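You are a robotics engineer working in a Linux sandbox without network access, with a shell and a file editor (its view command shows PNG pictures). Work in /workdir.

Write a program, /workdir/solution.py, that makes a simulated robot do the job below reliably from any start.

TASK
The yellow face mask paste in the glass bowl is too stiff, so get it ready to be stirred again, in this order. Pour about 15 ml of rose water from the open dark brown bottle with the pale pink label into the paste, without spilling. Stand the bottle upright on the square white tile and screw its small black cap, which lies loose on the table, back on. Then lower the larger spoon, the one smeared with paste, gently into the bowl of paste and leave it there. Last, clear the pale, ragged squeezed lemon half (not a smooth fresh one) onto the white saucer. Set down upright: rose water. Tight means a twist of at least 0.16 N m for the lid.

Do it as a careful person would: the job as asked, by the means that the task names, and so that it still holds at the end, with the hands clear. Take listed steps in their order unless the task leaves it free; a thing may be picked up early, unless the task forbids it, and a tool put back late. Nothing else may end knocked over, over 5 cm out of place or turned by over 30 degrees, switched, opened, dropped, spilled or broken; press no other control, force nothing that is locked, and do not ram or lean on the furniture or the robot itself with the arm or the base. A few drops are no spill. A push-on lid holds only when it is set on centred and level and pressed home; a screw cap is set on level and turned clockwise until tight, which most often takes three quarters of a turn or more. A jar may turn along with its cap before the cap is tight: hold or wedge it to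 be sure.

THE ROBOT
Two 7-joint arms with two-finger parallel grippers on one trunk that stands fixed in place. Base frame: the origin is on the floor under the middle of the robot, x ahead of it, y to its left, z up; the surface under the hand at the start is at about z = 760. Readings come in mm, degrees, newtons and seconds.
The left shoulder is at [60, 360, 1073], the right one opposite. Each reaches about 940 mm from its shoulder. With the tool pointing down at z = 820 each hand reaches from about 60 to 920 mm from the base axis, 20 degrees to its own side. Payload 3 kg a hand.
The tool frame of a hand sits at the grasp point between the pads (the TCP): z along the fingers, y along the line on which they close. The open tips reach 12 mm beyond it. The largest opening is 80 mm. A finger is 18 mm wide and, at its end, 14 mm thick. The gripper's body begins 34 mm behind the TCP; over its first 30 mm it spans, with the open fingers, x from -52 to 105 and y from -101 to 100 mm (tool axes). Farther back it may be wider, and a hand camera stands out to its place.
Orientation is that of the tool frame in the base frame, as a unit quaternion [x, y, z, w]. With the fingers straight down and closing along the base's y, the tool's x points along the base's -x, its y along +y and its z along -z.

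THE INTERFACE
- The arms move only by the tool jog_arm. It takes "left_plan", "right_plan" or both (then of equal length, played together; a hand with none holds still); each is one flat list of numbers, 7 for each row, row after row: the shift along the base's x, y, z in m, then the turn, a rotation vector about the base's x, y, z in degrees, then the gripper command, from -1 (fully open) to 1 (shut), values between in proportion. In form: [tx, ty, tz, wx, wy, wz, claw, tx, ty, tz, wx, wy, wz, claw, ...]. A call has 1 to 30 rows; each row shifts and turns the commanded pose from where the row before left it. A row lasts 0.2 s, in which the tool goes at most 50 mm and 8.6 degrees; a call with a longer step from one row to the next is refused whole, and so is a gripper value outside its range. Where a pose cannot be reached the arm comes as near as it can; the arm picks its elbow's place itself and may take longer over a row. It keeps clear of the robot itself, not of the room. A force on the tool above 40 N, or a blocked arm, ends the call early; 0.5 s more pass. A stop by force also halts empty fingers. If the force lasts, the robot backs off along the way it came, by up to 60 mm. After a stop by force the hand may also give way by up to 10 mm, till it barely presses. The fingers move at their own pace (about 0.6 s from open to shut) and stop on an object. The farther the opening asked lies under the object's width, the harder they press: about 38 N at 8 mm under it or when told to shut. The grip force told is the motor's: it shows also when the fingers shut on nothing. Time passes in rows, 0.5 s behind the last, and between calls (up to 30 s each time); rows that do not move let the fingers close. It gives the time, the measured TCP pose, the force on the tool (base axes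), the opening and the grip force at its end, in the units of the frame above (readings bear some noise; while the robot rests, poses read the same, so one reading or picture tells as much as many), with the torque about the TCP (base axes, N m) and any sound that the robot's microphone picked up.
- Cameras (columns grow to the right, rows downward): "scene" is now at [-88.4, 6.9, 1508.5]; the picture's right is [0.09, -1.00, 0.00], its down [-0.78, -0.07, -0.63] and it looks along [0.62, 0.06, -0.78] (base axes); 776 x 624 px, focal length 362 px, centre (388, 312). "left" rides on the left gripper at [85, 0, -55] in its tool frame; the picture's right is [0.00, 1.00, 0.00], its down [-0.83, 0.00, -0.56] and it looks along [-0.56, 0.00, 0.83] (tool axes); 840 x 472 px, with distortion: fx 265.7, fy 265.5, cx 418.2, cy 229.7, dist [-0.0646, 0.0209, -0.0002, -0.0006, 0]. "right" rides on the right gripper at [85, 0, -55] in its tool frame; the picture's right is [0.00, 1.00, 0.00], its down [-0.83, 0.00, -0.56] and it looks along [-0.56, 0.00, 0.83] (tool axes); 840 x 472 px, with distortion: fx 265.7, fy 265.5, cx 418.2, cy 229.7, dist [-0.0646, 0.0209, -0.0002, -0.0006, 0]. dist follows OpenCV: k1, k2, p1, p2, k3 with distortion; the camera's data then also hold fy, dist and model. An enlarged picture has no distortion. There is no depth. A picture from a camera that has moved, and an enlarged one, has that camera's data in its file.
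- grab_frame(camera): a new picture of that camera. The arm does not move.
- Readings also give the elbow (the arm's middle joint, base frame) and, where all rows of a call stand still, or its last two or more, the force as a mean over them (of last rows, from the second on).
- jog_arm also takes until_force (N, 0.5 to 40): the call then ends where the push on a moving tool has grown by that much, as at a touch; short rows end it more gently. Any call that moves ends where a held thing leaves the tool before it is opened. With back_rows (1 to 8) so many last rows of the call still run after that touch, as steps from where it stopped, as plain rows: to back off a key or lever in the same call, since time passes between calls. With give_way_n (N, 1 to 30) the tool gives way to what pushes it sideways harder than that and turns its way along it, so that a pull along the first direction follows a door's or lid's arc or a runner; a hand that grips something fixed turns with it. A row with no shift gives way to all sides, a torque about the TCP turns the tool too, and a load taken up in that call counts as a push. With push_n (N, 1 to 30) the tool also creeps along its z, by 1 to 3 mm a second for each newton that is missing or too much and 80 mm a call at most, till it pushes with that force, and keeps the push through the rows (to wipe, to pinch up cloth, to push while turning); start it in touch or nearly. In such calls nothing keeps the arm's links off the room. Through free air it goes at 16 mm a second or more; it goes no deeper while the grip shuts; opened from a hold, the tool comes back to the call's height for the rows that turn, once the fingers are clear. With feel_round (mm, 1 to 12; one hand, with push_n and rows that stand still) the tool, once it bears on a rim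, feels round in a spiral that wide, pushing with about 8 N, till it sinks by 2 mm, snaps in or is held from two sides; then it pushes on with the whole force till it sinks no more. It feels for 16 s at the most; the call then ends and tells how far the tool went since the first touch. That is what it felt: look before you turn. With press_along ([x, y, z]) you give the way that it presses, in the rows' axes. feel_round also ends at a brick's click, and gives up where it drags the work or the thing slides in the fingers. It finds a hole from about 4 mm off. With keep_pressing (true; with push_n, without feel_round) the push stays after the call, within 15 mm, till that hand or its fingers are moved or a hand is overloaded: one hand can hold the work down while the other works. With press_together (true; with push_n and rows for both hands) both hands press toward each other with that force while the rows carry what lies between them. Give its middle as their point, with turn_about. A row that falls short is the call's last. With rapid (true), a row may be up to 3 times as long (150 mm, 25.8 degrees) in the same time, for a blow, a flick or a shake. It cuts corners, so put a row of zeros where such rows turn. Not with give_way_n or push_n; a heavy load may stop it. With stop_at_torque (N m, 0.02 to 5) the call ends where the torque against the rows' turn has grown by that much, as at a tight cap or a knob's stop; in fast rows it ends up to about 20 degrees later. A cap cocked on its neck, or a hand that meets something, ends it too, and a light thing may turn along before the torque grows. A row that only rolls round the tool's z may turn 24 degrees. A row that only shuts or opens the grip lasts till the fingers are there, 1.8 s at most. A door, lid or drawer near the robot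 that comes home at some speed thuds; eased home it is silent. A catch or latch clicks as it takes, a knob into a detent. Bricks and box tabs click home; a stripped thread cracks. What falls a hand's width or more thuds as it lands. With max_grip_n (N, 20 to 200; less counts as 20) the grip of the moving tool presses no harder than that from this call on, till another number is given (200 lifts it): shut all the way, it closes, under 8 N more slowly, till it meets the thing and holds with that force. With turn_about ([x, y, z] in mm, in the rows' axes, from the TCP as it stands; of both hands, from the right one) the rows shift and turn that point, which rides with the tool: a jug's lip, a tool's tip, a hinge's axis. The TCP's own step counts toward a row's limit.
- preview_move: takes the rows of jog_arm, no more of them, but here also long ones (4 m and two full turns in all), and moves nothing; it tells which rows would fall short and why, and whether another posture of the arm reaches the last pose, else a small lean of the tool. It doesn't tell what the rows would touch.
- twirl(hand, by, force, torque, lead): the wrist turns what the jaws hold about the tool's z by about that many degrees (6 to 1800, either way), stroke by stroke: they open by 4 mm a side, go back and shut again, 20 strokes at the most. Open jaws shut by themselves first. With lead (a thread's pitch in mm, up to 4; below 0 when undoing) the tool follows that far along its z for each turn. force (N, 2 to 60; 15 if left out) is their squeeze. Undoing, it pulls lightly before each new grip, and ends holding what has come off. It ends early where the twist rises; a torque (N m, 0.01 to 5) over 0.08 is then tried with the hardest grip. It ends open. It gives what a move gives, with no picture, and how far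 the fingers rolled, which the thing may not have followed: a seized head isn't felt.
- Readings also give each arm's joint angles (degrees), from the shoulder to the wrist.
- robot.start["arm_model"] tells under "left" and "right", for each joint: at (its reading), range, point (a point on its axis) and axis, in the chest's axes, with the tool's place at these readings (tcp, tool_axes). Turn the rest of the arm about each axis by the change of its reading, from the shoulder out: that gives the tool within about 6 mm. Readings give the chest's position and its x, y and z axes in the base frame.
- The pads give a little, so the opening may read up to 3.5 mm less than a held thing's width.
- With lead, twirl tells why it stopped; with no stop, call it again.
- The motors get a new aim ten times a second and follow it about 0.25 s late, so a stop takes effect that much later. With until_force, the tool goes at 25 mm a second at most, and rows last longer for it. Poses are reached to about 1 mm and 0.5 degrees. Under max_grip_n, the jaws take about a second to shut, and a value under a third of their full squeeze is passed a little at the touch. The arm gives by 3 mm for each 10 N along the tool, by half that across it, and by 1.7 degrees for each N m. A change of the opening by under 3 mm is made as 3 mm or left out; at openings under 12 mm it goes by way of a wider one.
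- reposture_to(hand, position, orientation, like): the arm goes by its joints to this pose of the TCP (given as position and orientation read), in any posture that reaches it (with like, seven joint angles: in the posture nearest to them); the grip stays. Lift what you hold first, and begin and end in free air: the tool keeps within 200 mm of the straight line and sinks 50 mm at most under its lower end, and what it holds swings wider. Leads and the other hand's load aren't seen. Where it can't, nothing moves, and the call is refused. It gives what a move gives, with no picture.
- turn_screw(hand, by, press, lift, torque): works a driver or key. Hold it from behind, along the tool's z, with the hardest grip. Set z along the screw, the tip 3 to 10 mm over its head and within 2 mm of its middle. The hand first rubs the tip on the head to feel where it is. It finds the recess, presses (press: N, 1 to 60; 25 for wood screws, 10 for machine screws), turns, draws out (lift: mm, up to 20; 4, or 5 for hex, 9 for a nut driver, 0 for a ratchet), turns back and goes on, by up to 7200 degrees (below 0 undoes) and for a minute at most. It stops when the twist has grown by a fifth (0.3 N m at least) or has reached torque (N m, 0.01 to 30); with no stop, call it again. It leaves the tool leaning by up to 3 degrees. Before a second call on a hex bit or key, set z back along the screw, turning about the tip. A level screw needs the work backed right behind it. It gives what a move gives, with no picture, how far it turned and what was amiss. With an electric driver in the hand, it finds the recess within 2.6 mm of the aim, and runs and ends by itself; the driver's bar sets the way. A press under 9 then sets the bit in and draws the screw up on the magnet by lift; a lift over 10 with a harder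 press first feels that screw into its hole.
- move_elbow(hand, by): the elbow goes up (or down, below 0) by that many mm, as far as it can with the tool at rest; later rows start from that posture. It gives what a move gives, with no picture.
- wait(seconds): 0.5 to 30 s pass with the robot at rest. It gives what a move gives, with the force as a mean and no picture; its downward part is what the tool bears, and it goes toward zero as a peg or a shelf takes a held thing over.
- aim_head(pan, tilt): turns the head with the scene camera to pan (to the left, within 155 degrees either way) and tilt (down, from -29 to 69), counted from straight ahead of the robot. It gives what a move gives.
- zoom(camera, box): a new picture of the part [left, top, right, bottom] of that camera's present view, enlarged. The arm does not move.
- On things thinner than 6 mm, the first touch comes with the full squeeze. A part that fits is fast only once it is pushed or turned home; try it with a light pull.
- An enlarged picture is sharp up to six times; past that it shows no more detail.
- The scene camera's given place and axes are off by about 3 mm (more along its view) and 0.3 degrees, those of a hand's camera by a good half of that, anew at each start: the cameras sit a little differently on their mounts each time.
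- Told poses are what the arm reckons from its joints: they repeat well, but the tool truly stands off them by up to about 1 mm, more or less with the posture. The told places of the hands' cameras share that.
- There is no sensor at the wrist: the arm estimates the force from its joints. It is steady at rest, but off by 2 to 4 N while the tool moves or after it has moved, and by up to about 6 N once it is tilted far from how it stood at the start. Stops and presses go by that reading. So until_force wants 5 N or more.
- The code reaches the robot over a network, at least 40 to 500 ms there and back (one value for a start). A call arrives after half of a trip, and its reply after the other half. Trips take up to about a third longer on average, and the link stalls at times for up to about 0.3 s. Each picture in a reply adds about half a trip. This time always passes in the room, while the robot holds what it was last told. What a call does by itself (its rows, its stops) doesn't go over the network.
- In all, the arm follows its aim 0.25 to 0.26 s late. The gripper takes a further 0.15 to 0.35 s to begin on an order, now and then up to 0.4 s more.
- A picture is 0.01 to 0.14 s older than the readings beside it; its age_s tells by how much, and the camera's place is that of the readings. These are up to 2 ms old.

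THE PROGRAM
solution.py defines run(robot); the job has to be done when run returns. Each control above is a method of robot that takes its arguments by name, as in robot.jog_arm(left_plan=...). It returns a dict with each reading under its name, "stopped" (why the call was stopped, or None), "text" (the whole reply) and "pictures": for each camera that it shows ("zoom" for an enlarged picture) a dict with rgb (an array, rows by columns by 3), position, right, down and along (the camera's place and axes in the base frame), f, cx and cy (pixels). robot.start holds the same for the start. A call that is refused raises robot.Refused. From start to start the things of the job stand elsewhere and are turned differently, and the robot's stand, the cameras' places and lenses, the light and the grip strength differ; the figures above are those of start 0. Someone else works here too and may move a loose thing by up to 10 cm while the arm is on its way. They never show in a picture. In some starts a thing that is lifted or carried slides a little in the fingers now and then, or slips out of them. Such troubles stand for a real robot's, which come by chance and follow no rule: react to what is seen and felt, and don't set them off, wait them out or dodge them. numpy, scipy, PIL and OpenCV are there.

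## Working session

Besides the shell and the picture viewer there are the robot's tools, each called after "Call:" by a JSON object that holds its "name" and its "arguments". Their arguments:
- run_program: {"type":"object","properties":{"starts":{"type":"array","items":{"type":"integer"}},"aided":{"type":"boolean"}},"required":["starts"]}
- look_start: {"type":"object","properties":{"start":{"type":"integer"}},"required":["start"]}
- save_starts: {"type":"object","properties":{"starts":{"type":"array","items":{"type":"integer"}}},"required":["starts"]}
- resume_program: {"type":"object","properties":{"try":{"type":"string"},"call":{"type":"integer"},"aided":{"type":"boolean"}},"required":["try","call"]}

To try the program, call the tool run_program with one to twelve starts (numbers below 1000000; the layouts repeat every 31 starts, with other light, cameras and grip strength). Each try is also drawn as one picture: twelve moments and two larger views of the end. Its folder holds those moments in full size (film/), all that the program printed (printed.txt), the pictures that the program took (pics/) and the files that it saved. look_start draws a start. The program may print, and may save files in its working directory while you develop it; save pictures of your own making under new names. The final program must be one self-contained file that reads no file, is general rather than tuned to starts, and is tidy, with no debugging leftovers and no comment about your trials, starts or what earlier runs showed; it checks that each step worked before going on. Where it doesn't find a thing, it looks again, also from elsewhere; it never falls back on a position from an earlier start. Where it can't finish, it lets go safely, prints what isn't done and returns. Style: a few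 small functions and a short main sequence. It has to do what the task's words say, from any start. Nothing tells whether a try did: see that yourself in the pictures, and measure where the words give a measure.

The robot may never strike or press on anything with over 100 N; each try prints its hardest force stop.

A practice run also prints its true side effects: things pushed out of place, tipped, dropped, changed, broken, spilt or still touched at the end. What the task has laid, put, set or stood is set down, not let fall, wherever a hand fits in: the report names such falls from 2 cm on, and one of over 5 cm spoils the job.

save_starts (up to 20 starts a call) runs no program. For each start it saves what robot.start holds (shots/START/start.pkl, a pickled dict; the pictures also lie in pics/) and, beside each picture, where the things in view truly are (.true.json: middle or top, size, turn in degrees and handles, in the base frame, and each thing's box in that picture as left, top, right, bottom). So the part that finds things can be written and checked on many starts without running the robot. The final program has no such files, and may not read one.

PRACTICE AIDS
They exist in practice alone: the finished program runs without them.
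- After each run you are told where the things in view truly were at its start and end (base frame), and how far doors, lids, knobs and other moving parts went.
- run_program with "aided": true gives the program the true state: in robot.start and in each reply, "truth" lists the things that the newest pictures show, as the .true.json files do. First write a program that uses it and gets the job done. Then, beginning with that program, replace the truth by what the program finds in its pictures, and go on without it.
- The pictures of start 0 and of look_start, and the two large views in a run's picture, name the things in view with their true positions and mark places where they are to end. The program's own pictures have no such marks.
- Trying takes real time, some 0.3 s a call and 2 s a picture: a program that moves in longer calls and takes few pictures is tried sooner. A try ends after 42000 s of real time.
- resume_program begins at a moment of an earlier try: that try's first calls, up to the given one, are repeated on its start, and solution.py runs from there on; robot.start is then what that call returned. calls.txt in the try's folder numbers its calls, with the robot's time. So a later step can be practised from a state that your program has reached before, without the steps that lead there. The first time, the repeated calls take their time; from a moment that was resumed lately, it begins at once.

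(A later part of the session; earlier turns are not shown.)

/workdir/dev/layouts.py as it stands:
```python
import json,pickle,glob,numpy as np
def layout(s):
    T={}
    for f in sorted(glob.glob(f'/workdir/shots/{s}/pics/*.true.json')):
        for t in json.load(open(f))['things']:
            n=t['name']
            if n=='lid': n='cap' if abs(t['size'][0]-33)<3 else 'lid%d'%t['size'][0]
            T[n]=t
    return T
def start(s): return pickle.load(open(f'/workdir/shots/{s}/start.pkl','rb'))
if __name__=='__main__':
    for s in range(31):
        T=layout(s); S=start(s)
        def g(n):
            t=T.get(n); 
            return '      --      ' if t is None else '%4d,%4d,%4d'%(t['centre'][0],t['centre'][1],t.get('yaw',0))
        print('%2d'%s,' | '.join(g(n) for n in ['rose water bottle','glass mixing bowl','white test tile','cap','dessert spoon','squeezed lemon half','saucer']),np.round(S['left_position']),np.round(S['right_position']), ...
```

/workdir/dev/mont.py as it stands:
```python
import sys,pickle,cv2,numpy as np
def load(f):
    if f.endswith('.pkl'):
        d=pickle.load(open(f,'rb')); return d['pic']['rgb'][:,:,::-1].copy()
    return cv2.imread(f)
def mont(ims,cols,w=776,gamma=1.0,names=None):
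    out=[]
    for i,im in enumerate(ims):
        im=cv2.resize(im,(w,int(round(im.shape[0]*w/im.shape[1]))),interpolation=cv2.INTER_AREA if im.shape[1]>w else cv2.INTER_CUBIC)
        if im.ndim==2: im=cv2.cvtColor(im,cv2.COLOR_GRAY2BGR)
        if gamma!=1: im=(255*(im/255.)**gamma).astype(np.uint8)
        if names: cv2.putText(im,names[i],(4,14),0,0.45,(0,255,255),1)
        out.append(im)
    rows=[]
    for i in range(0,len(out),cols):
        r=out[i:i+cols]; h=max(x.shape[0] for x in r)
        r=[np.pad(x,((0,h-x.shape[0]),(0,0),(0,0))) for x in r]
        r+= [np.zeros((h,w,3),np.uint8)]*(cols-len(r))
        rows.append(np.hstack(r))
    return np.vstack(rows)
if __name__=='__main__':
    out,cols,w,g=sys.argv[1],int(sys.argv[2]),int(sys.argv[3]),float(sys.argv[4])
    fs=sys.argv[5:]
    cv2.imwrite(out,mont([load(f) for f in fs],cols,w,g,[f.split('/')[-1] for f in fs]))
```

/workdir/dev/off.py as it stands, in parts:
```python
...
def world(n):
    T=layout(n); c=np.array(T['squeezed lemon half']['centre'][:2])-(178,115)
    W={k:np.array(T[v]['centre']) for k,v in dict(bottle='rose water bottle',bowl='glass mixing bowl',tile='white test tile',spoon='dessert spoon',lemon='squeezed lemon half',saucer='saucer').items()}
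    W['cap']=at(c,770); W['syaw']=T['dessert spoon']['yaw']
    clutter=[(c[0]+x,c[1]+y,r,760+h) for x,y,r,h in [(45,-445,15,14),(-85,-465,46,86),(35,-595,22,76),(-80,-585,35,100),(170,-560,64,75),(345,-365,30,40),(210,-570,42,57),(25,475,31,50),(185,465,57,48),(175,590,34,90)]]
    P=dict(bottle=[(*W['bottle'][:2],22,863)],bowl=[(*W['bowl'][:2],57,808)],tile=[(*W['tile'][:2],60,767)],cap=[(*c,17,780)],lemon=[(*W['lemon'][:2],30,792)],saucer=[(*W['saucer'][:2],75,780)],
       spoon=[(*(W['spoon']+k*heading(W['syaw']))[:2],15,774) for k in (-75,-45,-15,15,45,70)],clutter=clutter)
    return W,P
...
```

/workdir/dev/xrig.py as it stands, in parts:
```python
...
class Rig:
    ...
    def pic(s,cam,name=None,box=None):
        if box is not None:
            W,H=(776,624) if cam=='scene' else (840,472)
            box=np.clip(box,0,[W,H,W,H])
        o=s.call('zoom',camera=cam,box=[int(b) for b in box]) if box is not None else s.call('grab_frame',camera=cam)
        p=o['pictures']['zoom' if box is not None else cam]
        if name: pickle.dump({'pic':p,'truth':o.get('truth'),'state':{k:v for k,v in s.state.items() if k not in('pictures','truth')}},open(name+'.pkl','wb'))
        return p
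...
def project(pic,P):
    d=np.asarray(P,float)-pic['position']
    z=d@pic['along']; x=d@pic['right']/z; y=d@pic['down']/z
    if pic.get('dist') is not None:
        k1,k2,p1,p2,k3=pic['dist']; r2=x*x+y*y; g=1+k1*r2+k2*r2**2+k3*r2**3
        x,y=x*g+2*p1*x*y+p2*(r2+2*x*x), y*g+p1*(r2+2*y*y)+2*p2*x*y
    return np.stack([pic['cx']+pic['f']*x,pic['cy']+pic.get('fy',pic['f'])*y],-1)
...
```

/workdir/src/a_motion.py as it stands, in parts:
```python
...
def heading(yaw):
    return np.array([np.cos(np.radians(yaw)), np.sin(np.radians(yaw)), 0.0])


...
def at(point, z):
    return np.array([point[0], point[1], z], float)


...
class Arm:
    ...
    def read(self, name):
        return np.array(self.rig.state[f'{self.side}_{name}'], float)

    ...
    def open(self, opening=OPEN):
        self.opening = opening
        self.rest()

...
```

Call:
{"name": "run_program", "arguments": {"starts": [31,32,33,34,35,36,37,38,39,40,41,42], "aided": true}}

```text
start 31: the program ran to its end; ended at 11 s after 15 calls; force stops 0; side effects: none; picture: runs/020_start31/film.png
truly, at the start (base frame, mm): rose water bottle middle [430.0, -94.0, 811.0], turned 88.0 degrees; glass mixing bowl middle [782.0, -180.0, 784.0], turned 173.0 degrees; white test tile middle [605.0, -195.0, 763.0], turned -4.0 degrees; dessert spoon middle [550.0, 265.0, 767.0], turned -158.0 degrees; squeezed lemon half middle [618.0, 75.0, 775.0]; saucer middle [738.0, 216.0, 770.0], turned -84.0 degrees; teaspoon middle [485.0, -485.0, 767.0], turned 98.0 degrees; fresh lemon half middle [785.0, -405.0, 774.0]; lid middle [355.0, -505.0, 841.0], turned 110.0 degrees; lid middle [440.0, -40.0, 770.0], turned 90.0 degrees; dial middle [465.0, 435.0, 808.0], turned to 0.0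 degrees (shut 0.0, open 355.0); cornflour tub middle [355.0, -505.0, 801.0], turned 110.0 degrees
truly, at the end (base frame, mm): rose water bottle middle [430.0, -94.0, 811.0], turned 88.0 degrees; glass mixing bowl middle [782.0, -180.0, 784.0], turned 173.0 degrees; white test tile middle [605.0, -195.0, 763.0], turned -4.0 degrees; dessert spoon middle [550.0, 265.0, 767.0], turned -158.0 degrees; squeezed lemon half middle [618.0, 75.0, 775.0]; saucer middle [738.0, 216.0, 770.0], turned -84.0 degrees; lid middle [440.0, -40.0, 770.0], turned 90.0 degrees; dial middle [465.0, 435.0, 808.0], turned to 0.0 degrees (shut 0.0, open 355.0); kitchen timer middle [465.0, 435.0, 777.0], turned 70.0 degrees; lid middle [615.0, 550.0, 842.0], turned 90.0 degrees; kitchen scale middle [415.0, 585.0, 769.0], turned 90.0 degrees; small glass jar middle [615.0, 550.0, 803.0], turned 90.0 degrees; empty glass bowl middle [625.0, 425.0, 784.0], turned 90.0 degrees; kitchen scale tare button middle [501.0, 640.0, 779.0], slid to -0.0 (shut 0.0, open 2.0)
truly, parts that move: dial turns from 0 (shut) to 355 (open) degrees: 0 at the start, 0 to 0 on the way, 0 at the end; kitchen scale tare button slides from 0 (shut) to 2 (open) mm: -0 at the start, -0 to -0 on the way, -0 at the end

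start 32: the program ran to its end; ended at 16 s after 15 calls; force stops 0; side effects: none; picture: runs/020_start32/film.png
truly, at the start (base frame, mm): rose water bottle middle [594.0, -227.0, 811.0], turned 132.0 degrees; glass mixing bowl middle [820.0, -79.0, 784.0], turned 73.0 degrees; white test tile middle [508.0, -89.0, 763.0], turned 178.0 degrees; dessert spoon middle [591.0, 180.0, 767.0], turned 167.0 degrees; squeezed lemon half middle [568.0, 25.0, 775.0]; saucer middle [826.0, 137.0, 770.0], turned 96.0 degrees; empty glass bowl middle [575.0, 375.0, 784.0], turned 90.0 degrees; dial middle [415.0, 385.0, 808.0], turned to 0.0 degrees (shut 0.0, open 355.0); lid middle [390.0, -90.0, 770.0], turned 90.0 degrees; teaspoon middle [435.0, -535.0, 767.0], turned 98.0 degrees; kitchen timer middle [415.0, 385.0, 777.0], turned 70.0 degrees; lid middle [565.0, 500.0, 842.0], turned 90.0 degrees; lid middle [305.0, -555.0, 841.0], turned 110.0 degrees; fresh lemon half middle [735.0, -455.0, 774.0]
truly, at the end (base frame, mm): rose water bottle middle [594.0, -227.0, 811.0], turned 132.0 degrees; glass mixing bowl middle [820.0, -79.0, 784.0], turned 73.0 degrees; white test tile middle [508.0, -89.0, 763.0], turned 178.0 degrees; dessert spoon middle [591.0, 180.0, 767.0], turned 167.0 degrees; squeezed lemon half middle [568.0, 25.0, 775.0]; saucer middle [826.0, 137.0, 770.0], turned 96.0 degrees; lid middle [390.0, -90.0, 770.0], turned 90.0 degrees; dial middle [415.0, 385.0, 808.0], turned to 0.0 degrees (shut 0.0, open 355.0); lid middle [565.0, 500.0, 842.0], turned 90.0 degrees; kitchen timer middle [415.0, 385.0, 777.0], turned 70.0 degrees; kitchen scale middle [365.0, 535.0, 769.0], turned 90.0 degrees; small glass jar middle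 [565.0, 500.0, 803.0], turned 90.0 degrees; kitchen scale tare button middle [451.0, 590.0, 779.0], slid to -0.0 (shut 0.0, open 2.0); empty glass bowl middle [575.0, 375.0, 784.0], turned 90.0 degrees
truly, parts that move: dial turns from 0 (shut) to 355 (open) degrees: 0 at the start, 0 to 0 on the way, 0 at the end; kitchen scale tare button slides from 0 (shut) to 2 (open) mm: -0 at the start, -0 to -0 on the way, -0 at the end

start 33: the program ran to its end; ended at 12 s after 15 calls; force stops 0; side effects: none; picture: runs/020_start33/film.png
truly, at the start (base frame, mm): rose water bottle middle [569.0, -248.0, 811.0], turned 38.0 degrees; glass mixing bowl middle [816.0, -71.0, 784.0], turned 4.0 degrees; white test tile middle [512.0, -106.0, 763.0], turned 52.0 degrees; dessert spoon middle [371.0, 127.0, 767.0], turned -82.0 degrees; squeezed lemon half middle [568.0, 25.0, 775.0]; saucer middle [776.0, 176.0, 770.0], turned -129.0 degrees; empty glass bowl middle [575.0, 375.0, 784.0], turned 90.0 degrees; lid middle [390.0, -90.0, 770.0], turned 90.0 degrees; lid middle [565.0, 500.0, 842.0], turned 90.0 degrees; teaspoon middle [435.0, -535.0, 767.0], turned 98.0 degrees; dial middle [415.0, 385.0, 808.0], turned to 0.0 degrees (shut 0.0, open 355.0); lid middle [305.0, -555.0, 841.0], turned 110.0 degrees; kitchen timer middle [415.0, 385.0, 777.0], turned 70.0 degrees; small glass jar middle [565.0, 500.0, 803.0], turned 90.0 degrees; fresh lemon half middle [735.0, -455.0, 774.0]; cornflour tub middle [305.0, -555.0, 801.0], turned 110.0 degrees
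truly, at the end (base frame, mm): rose water bottle middle [569.0, -248.0, 811.0], turned 38.0 degrees; glass mixing bowl middle [816.0, -71.0, 784.0], turned 4.0 degrees; white test tile middle [512.0, -106.0, 763.0], turned 52.0 degrees; dessert spoon middle [371.0, 127.0, 767.0], turned -82.0 degrees; squeezed lemon half middle [568.0, 25.0, 775.0]; saucer middle [776.0, 176.0, 770.0], turned -129.0 degrees; lid middle [390.0, -90.0, 770.0], turned 90.0 degrees; dial middle [415.0, 385.0, 808.0], turned to 0.0 degrees (shut 0.0, open 355.0); lid middle [565.0, 500.0, 842.0], turned 90.0 degrees; kitchen timer middle [415.0, 385.0, 777.0], turned 70.0 degrees; kitchen scale middle [365.0, 535.0, 769.0], turned 90.0 degrees; small glass jar middle [565.0, 500.0, 803.0], turned 90.0 degrees; kitchen scale tare button middle [451.0, 590.0, 779.0], slid to -0.0 (shut 0.0, open 2.0); empty glass bowl middle [575.0, 375.0, 784.0], turned 90.0 degrees
truly, parts that move: dial turns from 0 (shut) to 355 (open) degrees: 0 at the start, 0 to 0 on the way, 0 at the end; kitchen scale tare button slides from 0 (shut) to 2 (open) mm: -0 at the start, -0 to -0 on the way, -0 at the end

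start 34: the program ran to its end; ended at 11 s after 15 calls; force stops 0; side effects: none; picture: runs/020_start34/film.png
truly, at the start (base frame, mm): rose water bottle middle [373.0, -97.0, 811.0], turned -30.0 degrees; glass mixing bowl middle [771.0, -71.0, 784.0], turned -132.0 degrees; white test tile middle [519.0, -190.0, 763.0], turned 81.0 degrees; dessert spoon middle [396.0, 273.0, 767.0], turned -35.0 degrees; squeezed lemon half middle [568.0, 125.0, 775.0]; saucer middle [765.0, 193.0, 770.0], turned -170.0 degrees; fresh lemon half middle [735.0, -355.0, 774.0]; empty glass bowl middle [575.0, 475.0, 784.0], turned 90.0 degrees; dial middle [415.0, 485.0, 808.0], turned to 0.0 degrees (shut 0.0, open 355.0); fresh lemon half middle [756.0, -445.0, 773.0]; teaspoon middle [435.0, -435.0, 767.0], turned 98.0 degrees
truly, at the end (base frame, mm): rose water bottle middle [373.0, -97.0, 811.0], turned -30.0 degrees; glass mixing bowl middle [771.0, -71.0, 784.0], turned -132.0 degrees; white test tile middle [519.0, -190.0, 763.0], turned 81.0 degrees; dessert spoon middle [396.0, 273.0, 767.0], turned -35.0 degrees; squeezed lemon half middle [568.0, 125.0, 775.0]; saucer middle [765.0, 193.0, 770.0], turned -170.0 degrees; dial middle [415.0, 485.0, 808.0], turned to 0.0 degrees (shut 0.0, open 355.0); lid middle [390.0, 10.0, 770.0], turned 90.0 degrees; kitchen timer middle [415.0, 485.0, 777.0], turned 70.0 degrees; lid middle [565.0, 600.0, 842.0], turned 90.0 degrees; empty glass bowl middle [575.0, 475.0, 784.0], turned 90.0 degrees; small glass jar middle [565.0, 600.0, 803.0], turned 90.0 degrees; kitchen scale middle [365.0, 635.0, 769.0], turned 90.0 degrees; kitchen scale tare button middle [451.0, 690.0, 779.0], slid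 to -0.0 (shut 0.0, open 2.0); teaspoon middle [435.0, -435.0, 767.0], turned 98.0 degrees; lid middle [305.0, -455.0, 841.0], turned 110.0 degrees
truly, parts that move: dial turns from 0 (shut) to 355 (open) degrees: 0 at the start, 0 to 0 on the way, 0 at the end; kitchen scale tare button slides from 0 (shut) to 2 (open) mm: -0 at the start, -0 to -0 on the way, -0 at the end

start 35: the program ran to its end; ended at 12 s after 15 calls; force stops 0; side effects: none; picture: runs/020_start35/film.png
truly, at the start (base frame, mm): rose water bottle middle [730.0, -258.0, 811.0], turned -19.0 degrees; glass mixing bowl middle [792.0, -62.0, 784.0], turned -26.0 degrees; white test tile middle [569.0, -188.0, 763.0], turned -46.0 degrees; dessert spoon middle [511.0, 309.0, 767.0], turned -128.0 degrees; squeezed lemon half middle [718.0, 125.0, 775.0]; saucer middle [949.0, 341.0, 770.0], turned 124.0 degrees; lid middle [455.0, -455.0, 841.0], turned 110.0 degrees; dial middle [565.0, 485.0, 808.0], turned to 0.0 degrees (shut 0.0, open 355.0); empty glass bowl middle [725.0, 475.0, 784.0], turned 90.0 degrees; kitchen timer middle [565.0, 485.0, 777.0], turned 70.0 degrees; cornflour tub middle [455.0, -455.0, 801.0], turned 110.0 degrees; lid middle [540.0, 10.0, 770.0], turned 90.0 degrees; teaspoon middle [585.0, -435.0, 767.0], turned 98.0 degrees; lid middle [460.0, -575.0, 852.0], turned 125.0 degrees; lid middle [715.0, 600.0, 842.0], turned 90.0 degrees; small glass jar middle [715.0, 600.0, 803.0], turned 90.0 degrees
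truly, at the end (base frame, mm): rose water bottle middle [730.0, -258.0, 811.0], turned -19.0 degrees; glass mixing bowl middle [792.0, -62.0, 784.0], turned -26.0 degrees; white test tile middle [569.0, -188.0, 763.0], turned -46.0 degrees; dessert spoon middle [511.0, 309.0, 767.0], turned -128.0 degrees; squeezed lemon half middle [718.0, 125.0, 775.0]; saucer middle [949.0, 341.0, 770.0], turned 124.0 degrees; lid middle [540.0, 10.0, 770.0], turned 90.0 degrees; dial middle [565.0, 485.0, 808.0], turned to 0.0 degrees (shut 0.0, open 355.0); kitchen timer middle [565.0, 485.0, 777.0], turned 70.0 degrees; lid middle [455.0, -455.0, 841.0], turned 110.0 degrees; kitchen scale middle [515.0, 635.0, 769.0], turned 90.0 degrees; cornflour tub middle [455.0, -455.0, 801.0], turned 110.0 degrees; teaspoon middle [585.0, -435.0, 767.0], turned 98.0 degrees; lid middle [715.0, 600.0, 842.0], turned 90.0 degrees
truly, parts that move: dial turns from 0 (shut) to 355 (open) degrees: 0 at the start, 0 to 0 on the way, 0 at the end

start 36: the program ran to its end; ended at 9 s after 15 calls; force stops 0; side effects: none; picture: runs/020_start36/film.png
truly, at the start (base frame, mm): rose water bottle middle [651.0, -141.0, 811.0], turned -13.0 degrees; glass mixing bowl middle [822.0, -11.0, 784.0], turned 32.0 degrees; white test tile middle [342.0, -227.0, 763.0], turned 172.0 degrees; dessert spoon middle [511.0, 320.0, 767.0], turned 159.0 degrees; squeezed lemon half middle [568.0, 125.0, 775.0]; saucer middle [823.0, 281.0, 770.0], turned -54.0 degrees; empty glass bowl middle [575.0, 475.0, 784.0], turned 90.0 degrees; dial middle [415.0, 485.0, 808.0], turned to 0.0 degrees (shut 0.0, open 355.0); kitchen timer middle [415.0, 485.0, 777.0], turned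 70.0 degrees; lid middle [565.0, 600.0, 842.0], turned 90.0 degrees; lid middle [390.0, 10.0, 770.0], turned 90.0 degrees; small glass jar middle [565.0, 600.0, 803.0], turned 90.0 degrees; fresh lemon half middle [735.0, -355.0, 774.0]; teaspoon middle [435.0, -435.0, 767.0], turned 98.0 degrees
truly, at the end (base frame, mm): rose water bottle middle [651.0, -141.0, 811.0], turned -13.0 degrees; glass mixing bowl middle [822.0, -11.0, 784.0], turned 32.0 degrees; white test tile middle [342.0, -227.0, 763.0], turned 172.0 degrees; dessert spoon middle [511.0, 320.0, 767.0], turned 159.0 degrees; squeezed lemon half middle [568.0, 125.0, 775.0]; saucer middle [823.0, 281.0, 770.0], turned -54.0 degrees; dial middle [415.0, 485.0, 808.0], turned to 0.0 degrees (shut 0.0, open 355.0); lid middle [390.0, 10.0, 770.0], turned 90.0 degrees; kitchen timer middle [415.0, 485.0, 777.0], turned 70.0 degrees; lid middle [565.0, 600.0, 842.0], turned 90.0 degrees; empty glass bowl middle [575.0, 475.0, 784.0], turned 90.0 degrees; small glass jar middle [565.0, 600.0, 803.0], turned 90.0 degrees; kitchen scale middle [365.0, 635.0, 769.0], turned 90.0 degrees; kitchen scale tare button middle [451.0, 690.0, 779.0], slid to -0.0 (shut 0.0, open 2.0); teaspoon middle [435.0, -435.0, 767.0], turned 98.0 degrees; lid middle [305.0, -455.0, 841.0], turned 110.0 degrees
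truly, parts that move: dial turns from 0 (shut) to 355 (open) degrees: 0 at the start, 0 to 0 on the way, 0 at the end; kitchen scale tare button slides from 0 (shut) to 2 (open) mm: -0 at the start, -0 to -0 on the way, -0 at the end

start 37: the program ran to its end; ended at 19 s after 15 calls; force stops 0; side effects: none; picture: runs/020_start37/film.png
truly, at the start (base frame, mm): rose water bottle middle [541.0, -176.0, 811.0], turned -89.0 degrees; glass mixing bowl middle [678.0, -199.0, 784.0], turned -128.0 degrees; white test tile middle [382.0, -220.0, 763.0], turned 179.0 degrees; dessert spoon middle [335.0, 196.0, 767.0], turned 97.0 degrees; squeezed lemon half middle [568.0, 25.0, 775.0]; saucer middle [768.0, 143.0, 770.0], turned -43.0 degrees; empty glass bowl middle [575.0, 375.0, 784.0], turned 90.0 degrees; dial middle [415.0, 385.0, 808.0], turned to 0.0 degrees (shut 0.0, open 355.0); lid middle [305.0, -555.0, 841.0], turned 110.0 degrees; kitchen timer middle [415.0, 385.0, 777.0], turned 70.0 degrees; teaspoon middle [435.0, -535.0, 767.0], turned 98.0 degrees; lid middle [565.0, 500.0, 842.0], turned 90.0 degrees; cornflour tub middle [305.0, -555.0, 801.0], turned 110.0 degrees; small glass jar middle [565.0, 500.0, 803.0], turned 90.0 degrees; lid middle [425.0, -685.0, 829.0], turned 130.0 degrees; fresh lemon half middle [735.0, -455.0, 774.0]
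truly, at the end (base frame, mm): rose water bottle middle [541.0, -176.0, 811.0], turned -89.0 degrees; glass mixing bowl middle [678.0, -199.0, 784.0], turned -128.0 degrees; white test tile middle [382.0, -220.0, 763.0], turned 179.0 degrees; dessert spoon middle [335.0, 196.0, 767.0], turned 97.0 degrees; squeezed lemon half middle [568.0, 25.0, 775.0]; saucer middle [768.0, 143.0, 770.0], turned -43.0 degrees; lid middle [390.0, -90.0, 770.0], turned 90.0 degrees; dial middle [415.0, 385.0, 808.0], turned to 0.0 degrees (shut 0.0, open 355.0); lid middle [565.0, 500.0, 842.0], turned 90.0 degrees; kitchen timer middle [415.0, 385.0, 777.0], turned 70.0 degrees; kitchen scale middle [365.0, 535.0, 769.0], turned 90.0 degrees; small glass jar middle [565.0, 500.0, 803.0], turned 90.0 degrees; kitchen scale tare button middle [451.0, 590.0, 779.0], slid to -0.0 (shut 0.0, open 2.0); empty glass bowl middle [575.0, 375.0, 784.0], turned 90.0 degrees
truly, parts that move: dial turns from 0 (shut) to 355 (open) degrees: 0 at the start, 0 to 0 on the way, 0 at the end; kitchen scale tare button slides from 0 (shut) to 2 (open) mm: -0 at the start, -0 to -0 on the way, -0 at the end

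start 38: the program ran to its end; ended at 11 s after 15 calls; force stops 0; side effects: none; picture: runs/020_start38/film.png
truly, at the start (base frame, mm): rose water bottle middle [657.0, -112.0, 811.0], turned -153.0 degrees; glass mixing bowl middle [861.0, -74.0, 784.0], turned 164.0 degrees; white test tile middle [616.0, -224.0, 763.0], turned 169.0 degrees; dessert spoon middle [534.0, 107.0, 767.0], turned 149.0 degrees; squeezed lemon half middle [718.0, 75.0, 775.0]; saucer middle [878.0, 250.0, 770.0], turned 118.0 degrees; dial middle [565.0, 435.0, 808.0], turned to 0.0 degrees (shut 0.0, open 355.0); lid middle [540.0, -40.0, 770.0], turned 90.0 degrees; teaspoon middle [585.0, -485.0, 767.0], turned 98.0 degrees; lid middle [455.0, -505.0, 841.0], turned 110.0 degrees; kitchen timer middle [565.0, 435.0, 777.0], turned 70.0 degrees; empty glass bowl middle [725.0, 425.0, 784.0], turned 90.0 degrees; cornflour tub middle [455.0, -505.0, 801.0], turned 110.0 degrees; fresh lemon half middle [885.0, -405.0, 774.0]; lid middle [715.0, 550.0, 842.0], turned 90.0 degrees; lid middle [575.0, -635.0, 829.0], turned 130.0 degrees
truly, at the end (base frame, mm): rose water bottle middle [657.0, -112.0, 811.0], turned -153.0 degrees; glass mixing bowl middle [861.0, -74.0, 784.0], turned 164.0 degrees; white test tile middle [616.0, -224.0, 763.0], turned 169.0 degrees; dessert spoon middle [534.0, 107.0, 767.0], turned 149.0 degrees; squeezed lemon half middle [718.0, 75.0, 775.0]; saucer middle [878.0, 250.0, 770.0], turned 118.0 degrees; lid middle [540.0, -40.0, 770.0], turned 90.0 degrees; dial middle [565.0, 435.0, 808.0], turned to 0.0 degrees (shut 0.0, open 355.0); kitchen timer middle [565.0, 435.0, 777.0], turned 70.0 degrees; kitchen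 scale middle [515.0, 585.0, 769.0], turned 90.0 degrees; lid middle [715.0, 550.0, 842.0], turned 90.0 degrees; kitchen scale tare button middle [601.0, 640.0, 779.0], slid to -0.0 (shut 0.0, open 2.0)
truly, parts that move: dial turns from 0 (shut) to 355 (open) degrees: 0 at the start, 0 to 0 on the way, 0 at the end; kitchen scale tare button slides from 0 (shut) to 2 (open) mm: -0 at the start, -0 to -0 on the way, -0 at the end

start 39: the program ran to its end; ended at 17 s after 15 calls; force stops 0; side effects: none; picture: runs/020_start39/film.png
truly, at the start (base frame, mm): rose water bottle middle [589.0, -31.0, 811.0], turned -142.0 degrees; glass mixing bowl middle [830.0, -14.0, 784.0], turned -128.0 degrees; white test tile middle [467.0, -246.0, 763.0], turned 138.0 degrees; dessert spoon middle [373.0, 185.0, 767.0], turned -172.0 degrees; squeezed lemon half middle [568.0, 125.0, 775.0]; saucer middle [753.0, 207.0, 770.0], turned 67.0 degrees; fresh lemon half middle [735.0, -355.0, 774.0]; empty glass bowl middle [575.0, 475.0, 784.0], turned 90.0 degrees; lid middle [565.0, 600.0, 842.0], turned 90.0 degrees; dial middle [415.0, 485.0, 808.0], turned to 0.0 degrees (shut 0.0, open 355.0); fresh lemon half middle [756.0, -445.0, 773.0]; kitchen timer middle [415.0, 485.0, 777.0], turned 70.0 degrees; small glass jar middle [565.0, 600.0, 803.0], turned 90.0 degrees; teaspoon middle [435.0, -435.0, 767.0], turned 98.0 degrees; pink sponge middle [750.0, 595.0, 776.0]
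truly, at the end (base frame, mm): rose water bottle middle [589.0, -31.0, 811.0], turned -142.0 degrees; glass mixing bowl middle [830.0, -14.0, 784.0], turned -128.0 degrees; white test tile middle [467.0, -246.0, 763.0], turned 138.0 degrees; dessert spoon middle [373.0, 185.0, 767.0], turned -172.0 degrees; squeezed lemon half middle [568.0, 125.0, 775.0]; saucer middle [753.0, 207.0, 770.0], turned 67.0 degrees; dial middle [415.0, 485.0, 808.0], turned to 0.0 degrees (shut 0.0, open 355.0); lid middle [390.0, 10.0, 770.0], turned 90.0 degrees; kitchen timer middle [415.0, 485.0, 777.0], turned 70.0 degrees; lid middle [565.0, 600.0, 842.0], turned 90.0 degrees; empty glass bowl middle [575.0, 475.0, 784.0], turned 90.0 degrees; small glass jar middle [565.0, 600.0, 803.0], turned 90.0 degrees; kitchen scale middle [365.0, 635.0, 769.0], turned 90.0 degrees; kitchen scale tare button middle [451.0, 690.0, 779.0], slid to -0.0 (shut 0.0, open 2.0); teaspoon middle [435.0, -435.0, 767.0], turned 98.0 degrees; lid middle [305.0, -455.0, 841.0], turned 110.0 degrees
truly, parts that move: dial turns from 0 (shut) to 355 (open) degrees: 0 at the start, 0 to 0 on the way, 0 at the end; kitchen scale tare button slides from 0 (shut) to 2 (open) mm: -0 at the start, -0 to -0 on the way, -0 at the end

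start 40: the program ran to its end; ended at 10 s after 15 calls; force stops 0; side effects: none; picture: runs/020_start40/film.png
truly, at the start (base frame, mm): rose water bottle middle [557.0, -31.0, 811.0], turned -62.0 degrees; glass mixing bowl middle [852.0, -106.0, 784.0], turned -126.0 degrees; white test tile middle [475.0, -225.0, 763.0], turned 71.0 degrees; dessert spoon middle [433.0, 155.0, 767.0], turned -142.0 degrees; squeezed lemon half middle [618.0, 75.0, 775.0]; saucer middle [668.0, 268.0, 770.0], turned -10.0 degrees; dial middle [465.0, 435.0, 808.0], turned to 0.0 degrees (shut 0.0, open 355.0); empty glass bowl middle [625.0, 425.0, 784.0], turned 90.0 degrees; kitchen timer middle [465.0, 435.0, 777.0], turned 70.0 degrees; lid middle [615.0, 550.0, 842.0], turned 90.0 degrees; fresh lemon half middle [785.0, -405.0, 774.0]; lid middle [440.0, -40.0, 770.0], turned 90.0 degrees; teaspoon middle [485.0, -485.0, 767.0], turned 98.0 degrees; small glass jar middle [615.0, 550.0, 803.0], turned 90.0 degrees; lid middle [355.0, -505.0, 841.0], turned 110.0 degrees
truly, at the end (base frame, mm): rose water bottle middle [557.0, -31.0, 811.0], turned -62.0 degrees; glass mixing bowl middle [852.0, -106.0, 784.0], turned -126.0 degrees; white test tile middle [475.0, -225.0, 763.0], turned 71.0 degrees; dessert spoon middle [433.0, 155.0, 767.0], turned -142.0 degrees; squeezed lemon half middle [618.0, 75.0, 775.0]; saucer middle [668.0, 268.0, 770.0], turned -10.0 degrees; lid middle [440.0, -40.0, 770.0], turned 90.0 degrees; dial middle [465.0, 435.0, 808.0], turned to 0.0 degrees (shut 0.0, open 355.0); kitchen timer middle [465.0, 435.0, 777.0], turned 70.0 degrees; lid middle [615.0, 550.0, 842.0], turned 90.0 degrees; kitchen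 scale middle [415.0, 585.0, 769.0], turned 90.0 degrees; small glass jar middle [615.0, 550.0, 803.0], turned 90.0 degrees; empty glass bowl middle [625.0, 425.0, 784.0], turned 90.0 degrees; kitchen scale tare button middle [501.0, 640.0, 779.0], slid to -0.0 (shut 0.0, open 2.0)
truly, parts that move: dial turns from 0 (shut) to 355 (open) degrees: 0 at the start, 0 to 0 on the way, 0 at the end; kitchen scale tare button slides from 0 (shut) to 2 (open) mm: -0 at the start, -0 to -0 on the way, -0 at the end

start 41: the program ran to its end; ended at 11 s after 15 calls; force stops 0; side effects: none; picture: runs/020_start41/film.png
truly, at the start (base frame, mm): rose water bottle middle [789.0, -266.0, 811.0], turned 94.0 degrees; glass mixing bowl middle [658.0, -287.0, 784.0], turned -80.0 degrees; white test tile middle [495.0, -322.0, 763.0], turned -6.0 degrees; dessert spoon middle [507.0, -2.0, 767.0], turned 145.0 degrees; squeezed lemon half middle [718.0, -24.0, 775.0]; saucer middle [736.0, 158.0, 770.0], turned -156.0 degrees; lid middle [455.0, -605.0, 841.0], turned 110.0 degrees; cornflour tub middle [455.0, -605.0, 801.0], turned 110.0 degrees; teaspoon middle [585.0, -585.0, 767.0], turned 98.0 degrees; lid middle [460.0, -725.0, 852.0], turned 125.0 degrees; lid middle [540.0, -140.0, 770.0], turned 90.0 degrees; honey jar middle [460.0, -725.0, 808.0], turned 125.0 degrees; lid middle [575.0, -735.0, 829.0], turned 130.0 degrees; turmeric jar middle [575.0, -735.0, 796.0], turned 130.0 degrees
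truly, at the end (base frame, mm): rose water bottle middle [789.0, -266.0, 811.0], turned 94.0 degrees; glass mixing bowl middle [658.0, -287.0, 784.0], turned -80.0 degrees; white test tile middle [495.0, -322.0, 763.0], turned -6.0 degrees; dessert spoon middle [507.0, -2.0, 767.0], turned 145.0 degrees; squeezed lemon half middle [718.0, -24.0, 775.0]; saucer middle [736.0, 158.0, 770.0], turned -156.0 degrees; lid middle [540.0, -140.0, 770.0], turned 90.0 degrees; dial middle [565.0, 335.0, 808.0], turned to 0.0 degrees (shut 0.0, open 355.0); kitchen scale middle [515.0, 485.0, 769.0], turned 90.0 degrees; kitchen timer middle [565.0, 335.0, 777.0], turned 70.0 degrees; kitchen scale tare button middle [601.0, 540.0, 779.0], slid to -0.0 (shut 0.0, open 2.0); lid middle [715.0, 450.0, 842.0], turned 90.0 degrees
truly, parts that move: dial turns from 0 (shut) to 355 (open) degrees: 0 at the start, 0 to 0 on the way, 0 at the end; kitchen scale tare button slides from 0 (shut) to 2 (open) mm: -0 at the start, -0 to -0 on the way, -0 at the end

start 42: the program ran to its end; ended at 9 s after 15 calls; force stops 0; side effects: none; picture: runs/020_start42/film.png
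truly, at the start (base frame, mm): rose water bottle middle [374.0, -246.0, 811.0], turned -125.0 degrees; glass mixing bowl middle [758.0, -163.0, 784.0], turned -123.0 degrees; white test tile middle [343.0, -118.0, 763.0], turned 6.0 degrees; dessert spoon middle [474.0, 294.0, 767.0], turned -171.0 degrees; squeezed lemon half middle [568.0, 125.0, 775.0]; saucer middle [771.0, 237.0, 770.0], turned 98.0 degrees; lid middle [390.0, 10.0, 770.0], turned 90.0 degrees; lemon juicer middle [560.0, -550.0, 797.0], turned 120.0 degrees; lid middle [425.0, -585.0, 829.0], turned 130.0 degrees; fresh lemon half middle [735.0, -355.0, 774.0]; teaspoon middle [435.0, -435.0, 767.0], turned 98.0 degrees; lid middle [305.0, -455.0, 841.0], turned 110.0 degrees; fresh lemon half middle [756.0, -445.0, 773.0]; turmeric jar middle [425.0, -585.0, 796.0], turned 130.0 degrees; lemon middle [750.0, -560.0, 788.0], turned 160.0 degrees; empty glass bowl middle [575.0, 475.0, 784.0], turned 90.0 degrees
truly, at the end (base frame, mm): rose water bottle middle [374.0, -246.0, 811.0], turned -125.0 degrees; glass mixing bowl middle [758.0, -163.0, 784.0], turned -123.0 degrees; white test tile middle [343.0, -118.0, 763.0], turned 6.0 degrees; dessert spoon middle [474.0, 294.0, 767.0], turned -171.0 degrees; squeezed lemon half middle [568.0, 125.0, 775.0]; saucer middle [771.0, 237.0, 770.0], turned 98.0 degrees; dial middle [415.0, 485.0, 808.0], turned to 0.0 degrees (shut 0.0, open 355.0); lid middle [390.0, 10.0, 770.0], turned 90.0 degrees; kitchen timer middle [415.0, 485.0, 777.0], turned 70.0 degrees; lid middle [565.0, 600.0, 842.0], turned 90.0 degrees; empty glass bowl middle [575.0, 475.0, 784.0], turned 90.0 degrees; small glass jar middle [565.0, 600.0, 803.0], turned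 90.0 degrees; kitchen scale middle [365.0, 635.0, 769.0], turned 90.0 degrees; kitchen scale tare button middle [451.0, 690.0, 779.0], slid to -0.0 (shut 0.0, open 2.0); teaspoon middle [435.0, -435.0, 767.0], turned 98.0 degrees; lid middle [305.0, -455.0, 841.0], turned 110.0 degrees
truly, parts that move: dial turns from 0 (shut) to 355 (open) degrees: 0 at the start, 0 to 0 on the way, 0 at the end; kitchen scale tare button slides from 0 (shut) to 2 (open) mm: -0 at the start, -0 to -0 on the way, -0 at the end
```

```bash
cd /workdir; python3 dev/mont.py m1.png 3 640 0.8 runs/020_start{31,34,35,37,40,41}/all.pkl
```

```text
(no output)
```

View /workdir/m1.png

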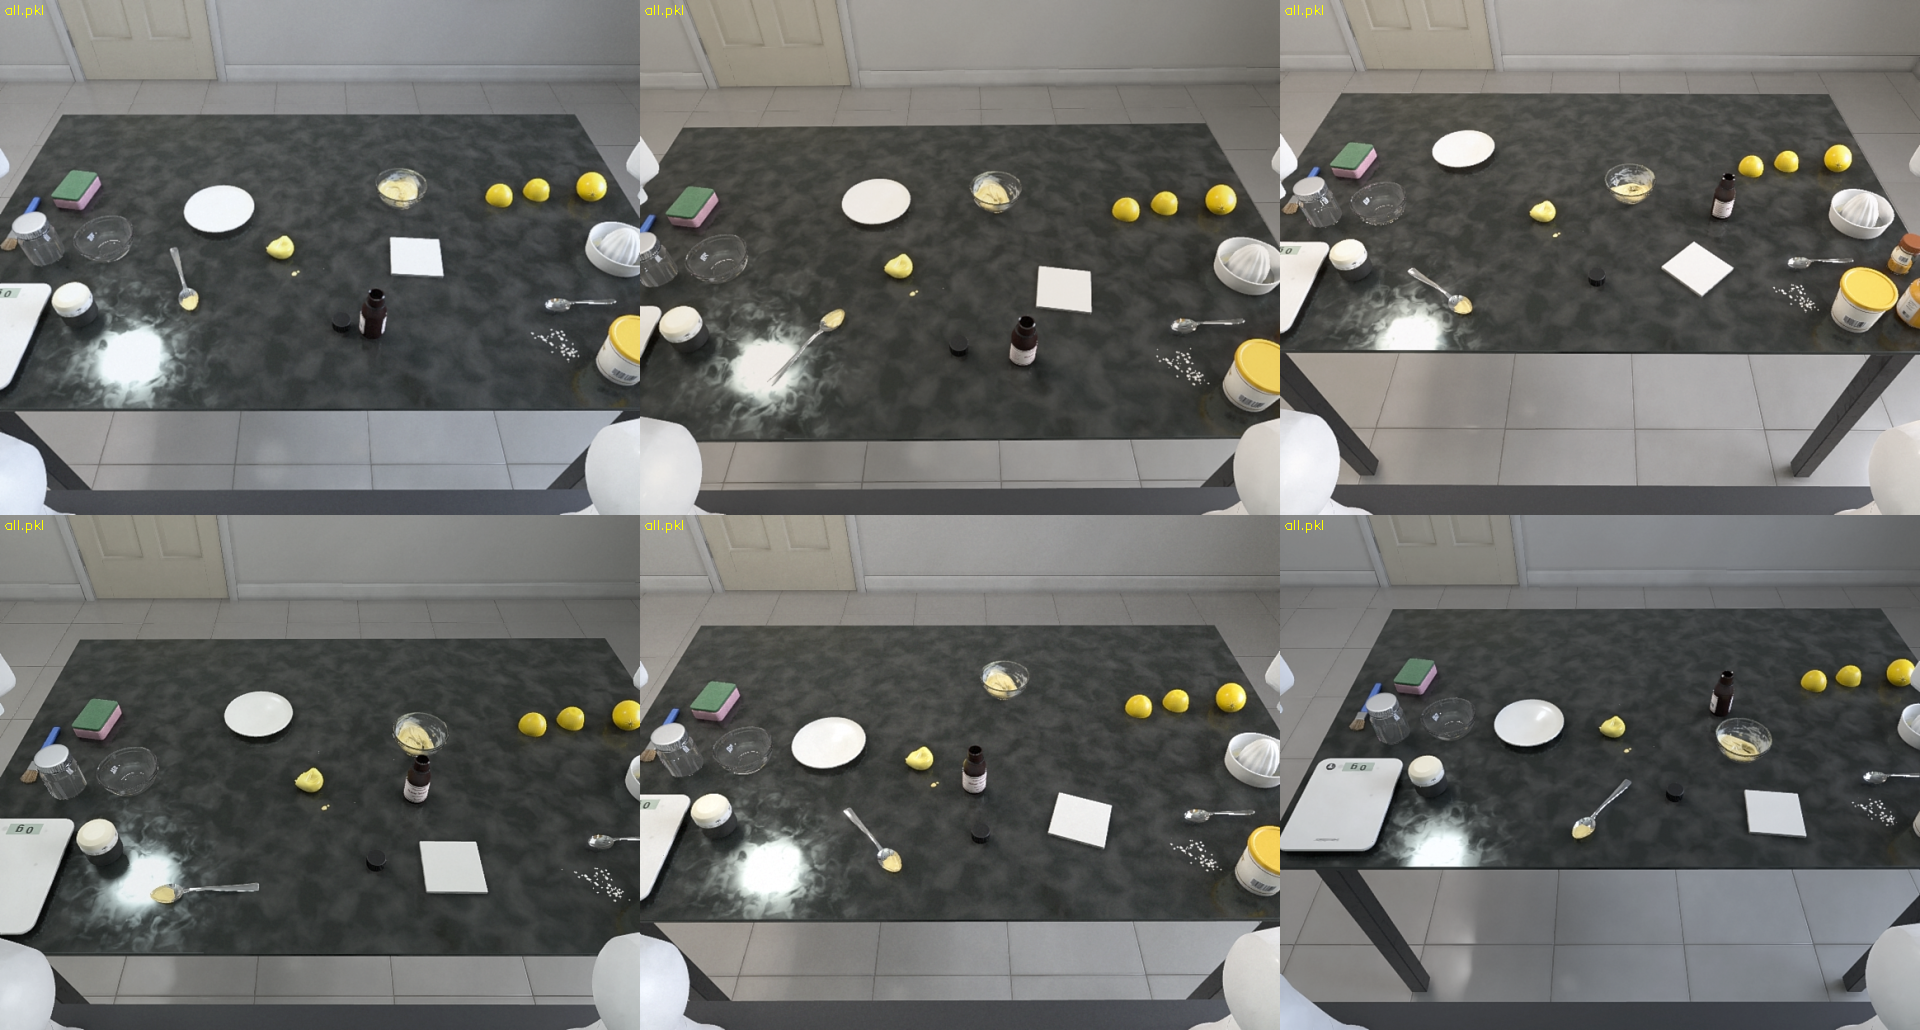

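```bash
cd /workdir; cat > dev/c1.py <<'E'
exec(open('/workdir/dev/off.py').read())
import pickle; from mont import mont
exec(open('dev/xrig.py').read().split('def project')[1].join(['def project','']))
def load(s,n): return pickle.load(open(f'/workdir/runs/020_start{s}/{n}.pkl','rb'))['pic']
def plane(pic,c,half,res):
    n=int(2*half/res); g=((n-1)/2-np.arange(n))*res
    P=np.asarray(c,float)+g[:,None,None]*np.array([1,0,0])+g[None,:,None]*np.array([0,1,0])
    uv=project(pic,P).astype(np.float32); return cv2.remap(pic['rgb'],uv[...,0],uv[...,1],cv2.INTER_LINEAR)
def best(s,P):
    c=[(np.abs(project(load(s,f'z{k}'),P)-(388,312)).max(),k) for k in range(6)]; return load(s,f'z{min(c)[1]}')
ims=[]
for s in range(31,43):
    W,P=world(s-31); a=load(s,'all'); r=load(s,'rmid'); c=W['cap']
    pts=dict(table=at(c+(300,-50,0),760)*0+c+(420,0,-10),tile=at(W['tile'],767),cap=at(c,780),lemon=W['lemon']+(-5,0,5),fresh=c+(345,-365,10),paste=at(W['bowl'],775),spoon=W['spoon']+65*heading(W['syaw']),bottle=at(W['bottle'],835))
    for p in (a,r):
        print(s,' '.join('%s %3d %3d %3d |'%(k[:3],*np.median(plane(p,v,6,1).reshape(-1,3),0)) for k,v in pts.items()))
    if s in(31,34,37,41):
        for p in (None,r):
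            for k,z,h in (('cap',780,40),('bottle',830,80),('bowl',808,80),('lemon',777,50),('spoon',767,100)):
                v=at(W[k],z); ims.append(plane(p or best(s,v),v,h,h/90)[:,:,::-1].copy())
cv2.imwrite('m1.png',mont(ims,10,180,0.7))
E
python3 dev/c1.py
```

```text
31 tab  51  54  54 | til 235 240 245 | cap  33  33  35 | lem 240 237 136 | fre 228 204  54 | pas 219 203 139 | spo 239 231 164 | bot  14  10  10 |
31 tab  58  62  60 | til 254 255 255 | cap  44  46  46 | lem 254 253 162 | fre  96 100 100 | pas 233 220 162 | spo 255 254 207 | bot  70  72  76 |
32 tab 200 177 127 | til 225 214 207 | cap  30  28  28 | lem 232 204  96 | fre 216 173  32 | pas 220 190 122 | spo 234 204 130 | bot  18  14  12 |
32 tab 148 133  96 | til 197 192 191 | cap  28  28  28 | lem 207 185  88 | fre 145 145 136 | pas 178 156  94 | spo 225 207 152 | bot  12   6   5 |
33 tab 117 119 106 | til 226 230 225 | cap  32  34  33 | lem 236 218  94 | fre 201 172  38 | pas 205 190 132 | spo 230 213 140 | bot  29  27  25 |
33 tab 116 111  82 | til 207 214 211 | cap  32  34  35 | lem 206 194  90 | fre 201 176  41 | pas 117 110  74 | spo 201 188 120 | bot  14   9   8 |
34 tab  52  52  48 | til 229 223 216 | cap  35  34  34 | lem 236 227 140 | fre 215 178  36 | pas 213 192 130 | spo 222 200 130 | bot  13   7   6 |
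34 tab  55  54  51 | til 255 255 255 | cap  46  47  46 | lem 255 253 136 | fre 108 110 108 | pas 224 200 130 | spo 255 248 162 | bot  72  72  73 |
35 tab  54  55  51 | til 245 241 239 | cap  40  39  39 | lem 231 213 102 | fre 224 187  39 | pas 243 227 167 | spo 245 227 153 | bot  35  30  28 |
35 tab 164 165 163 | til 238 234 230 | cap  58  55  53 | lem 110 113 120 | fre 228 187  42 | pas 228 205 136 | spo 233 209 133 | bot  23  19  18 |
36 tab 122 113  81 | til 216 213 205 | cap  33  33  32 | lem 241 222 106 | fre 221 186  39 | pas 200 176 106 | spo 232 210 133 | bot  13   8   7 |
36 tab 123 114  90 | til 221 214 208 | cap  38  38  37 | lem 242 215  99 | fre  91  92  89 | pas 155 135  83 | spo 232 204 129 | bot  13   7   6 |
37 tab  43  46  43 | til 202 205 202 | cap  28  29  30 | lem 224 213 107 | fre 183 157  34 | pas 187 173 115 | spo 208 195 127 | bot  16  15  15 |
37 tab  38  40  37 | til 196 197 191 | cap  31  33  32 | lem 215 198  92 | fre 182 154  33 | pas 160 144  92 | spo 210 191 120 | bot  11   8   7 |
38 tab  46  50  49 | til 189 196 198 | cap  25  27  29 | lem 209 197  91 | fre 184 162  35 | pas 199 186 128 | spo 200 188 123 | bot  17  16  16 |
38 tab 146 153 153 | til 225 225 221 | cap  45  46  47 | lem  95  88  56 | fre 124 114  80 | pas 214 193 135 | spo 244 224 150 | bot  14  10   9 |
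39 tab  29  32  32 | til 195 200 204 | cap  28  30  32 | lem 210 199  98 | fre 190 164  38 | pas 173 160 107 | spo 200 188 128 | bot  11   7   7 |
39 tab  88  83  72 | til 201 203 207 | cap  30  32  34 | lem 210 196  97 | fre  82  87  89 | pas 185 171 118 | spo 205 191 128 | bot  18  10  10 |
40 tab  47  49  47 | til 234 233 232 | cap  33  34  35 | lem 196 179  76 | fre 217 185  46 | pas 129 116  83 | spo 241 220 143 | bot  31  25  25 |
40 tab  53  52  49 | til 239 233 227 | cap  41  40  39 | lem 144 132  77 | fre  93  93  90 | pas 227 200 131 | spo 255 232 150 | bot  25  15  14 |
41 tab  40  43  43 | til 197 202 207 | cap  26  28  30 | lem 213 199  93 | fre 177 152  32 | pas 189 178 130 | spo 212 195 130 | bot  22  21  20 |
41 tab 107 107 105 | til 182 178 174 | cap  25  25  25 | lem 209 186  85 | fre  63  64  63 | pas  22  22  21 | spo 197 175 109 | bot  15  13  12 |
42 tab  44  46  45 | til 197 196 193 | cap  31  32  32 | lem 237 217 104 | fre 202 170  36 | pas 185 169 113 | spo 223 200 130 | bot  18  15  15 |
42 tab  34  38  38 | til 162 173 177 | cap  27  30  32 | lem 195 189  92 | fre  71  78  81 | pas 151 147 101 | spo 187 179 120 | bot  22  22  22 |
```

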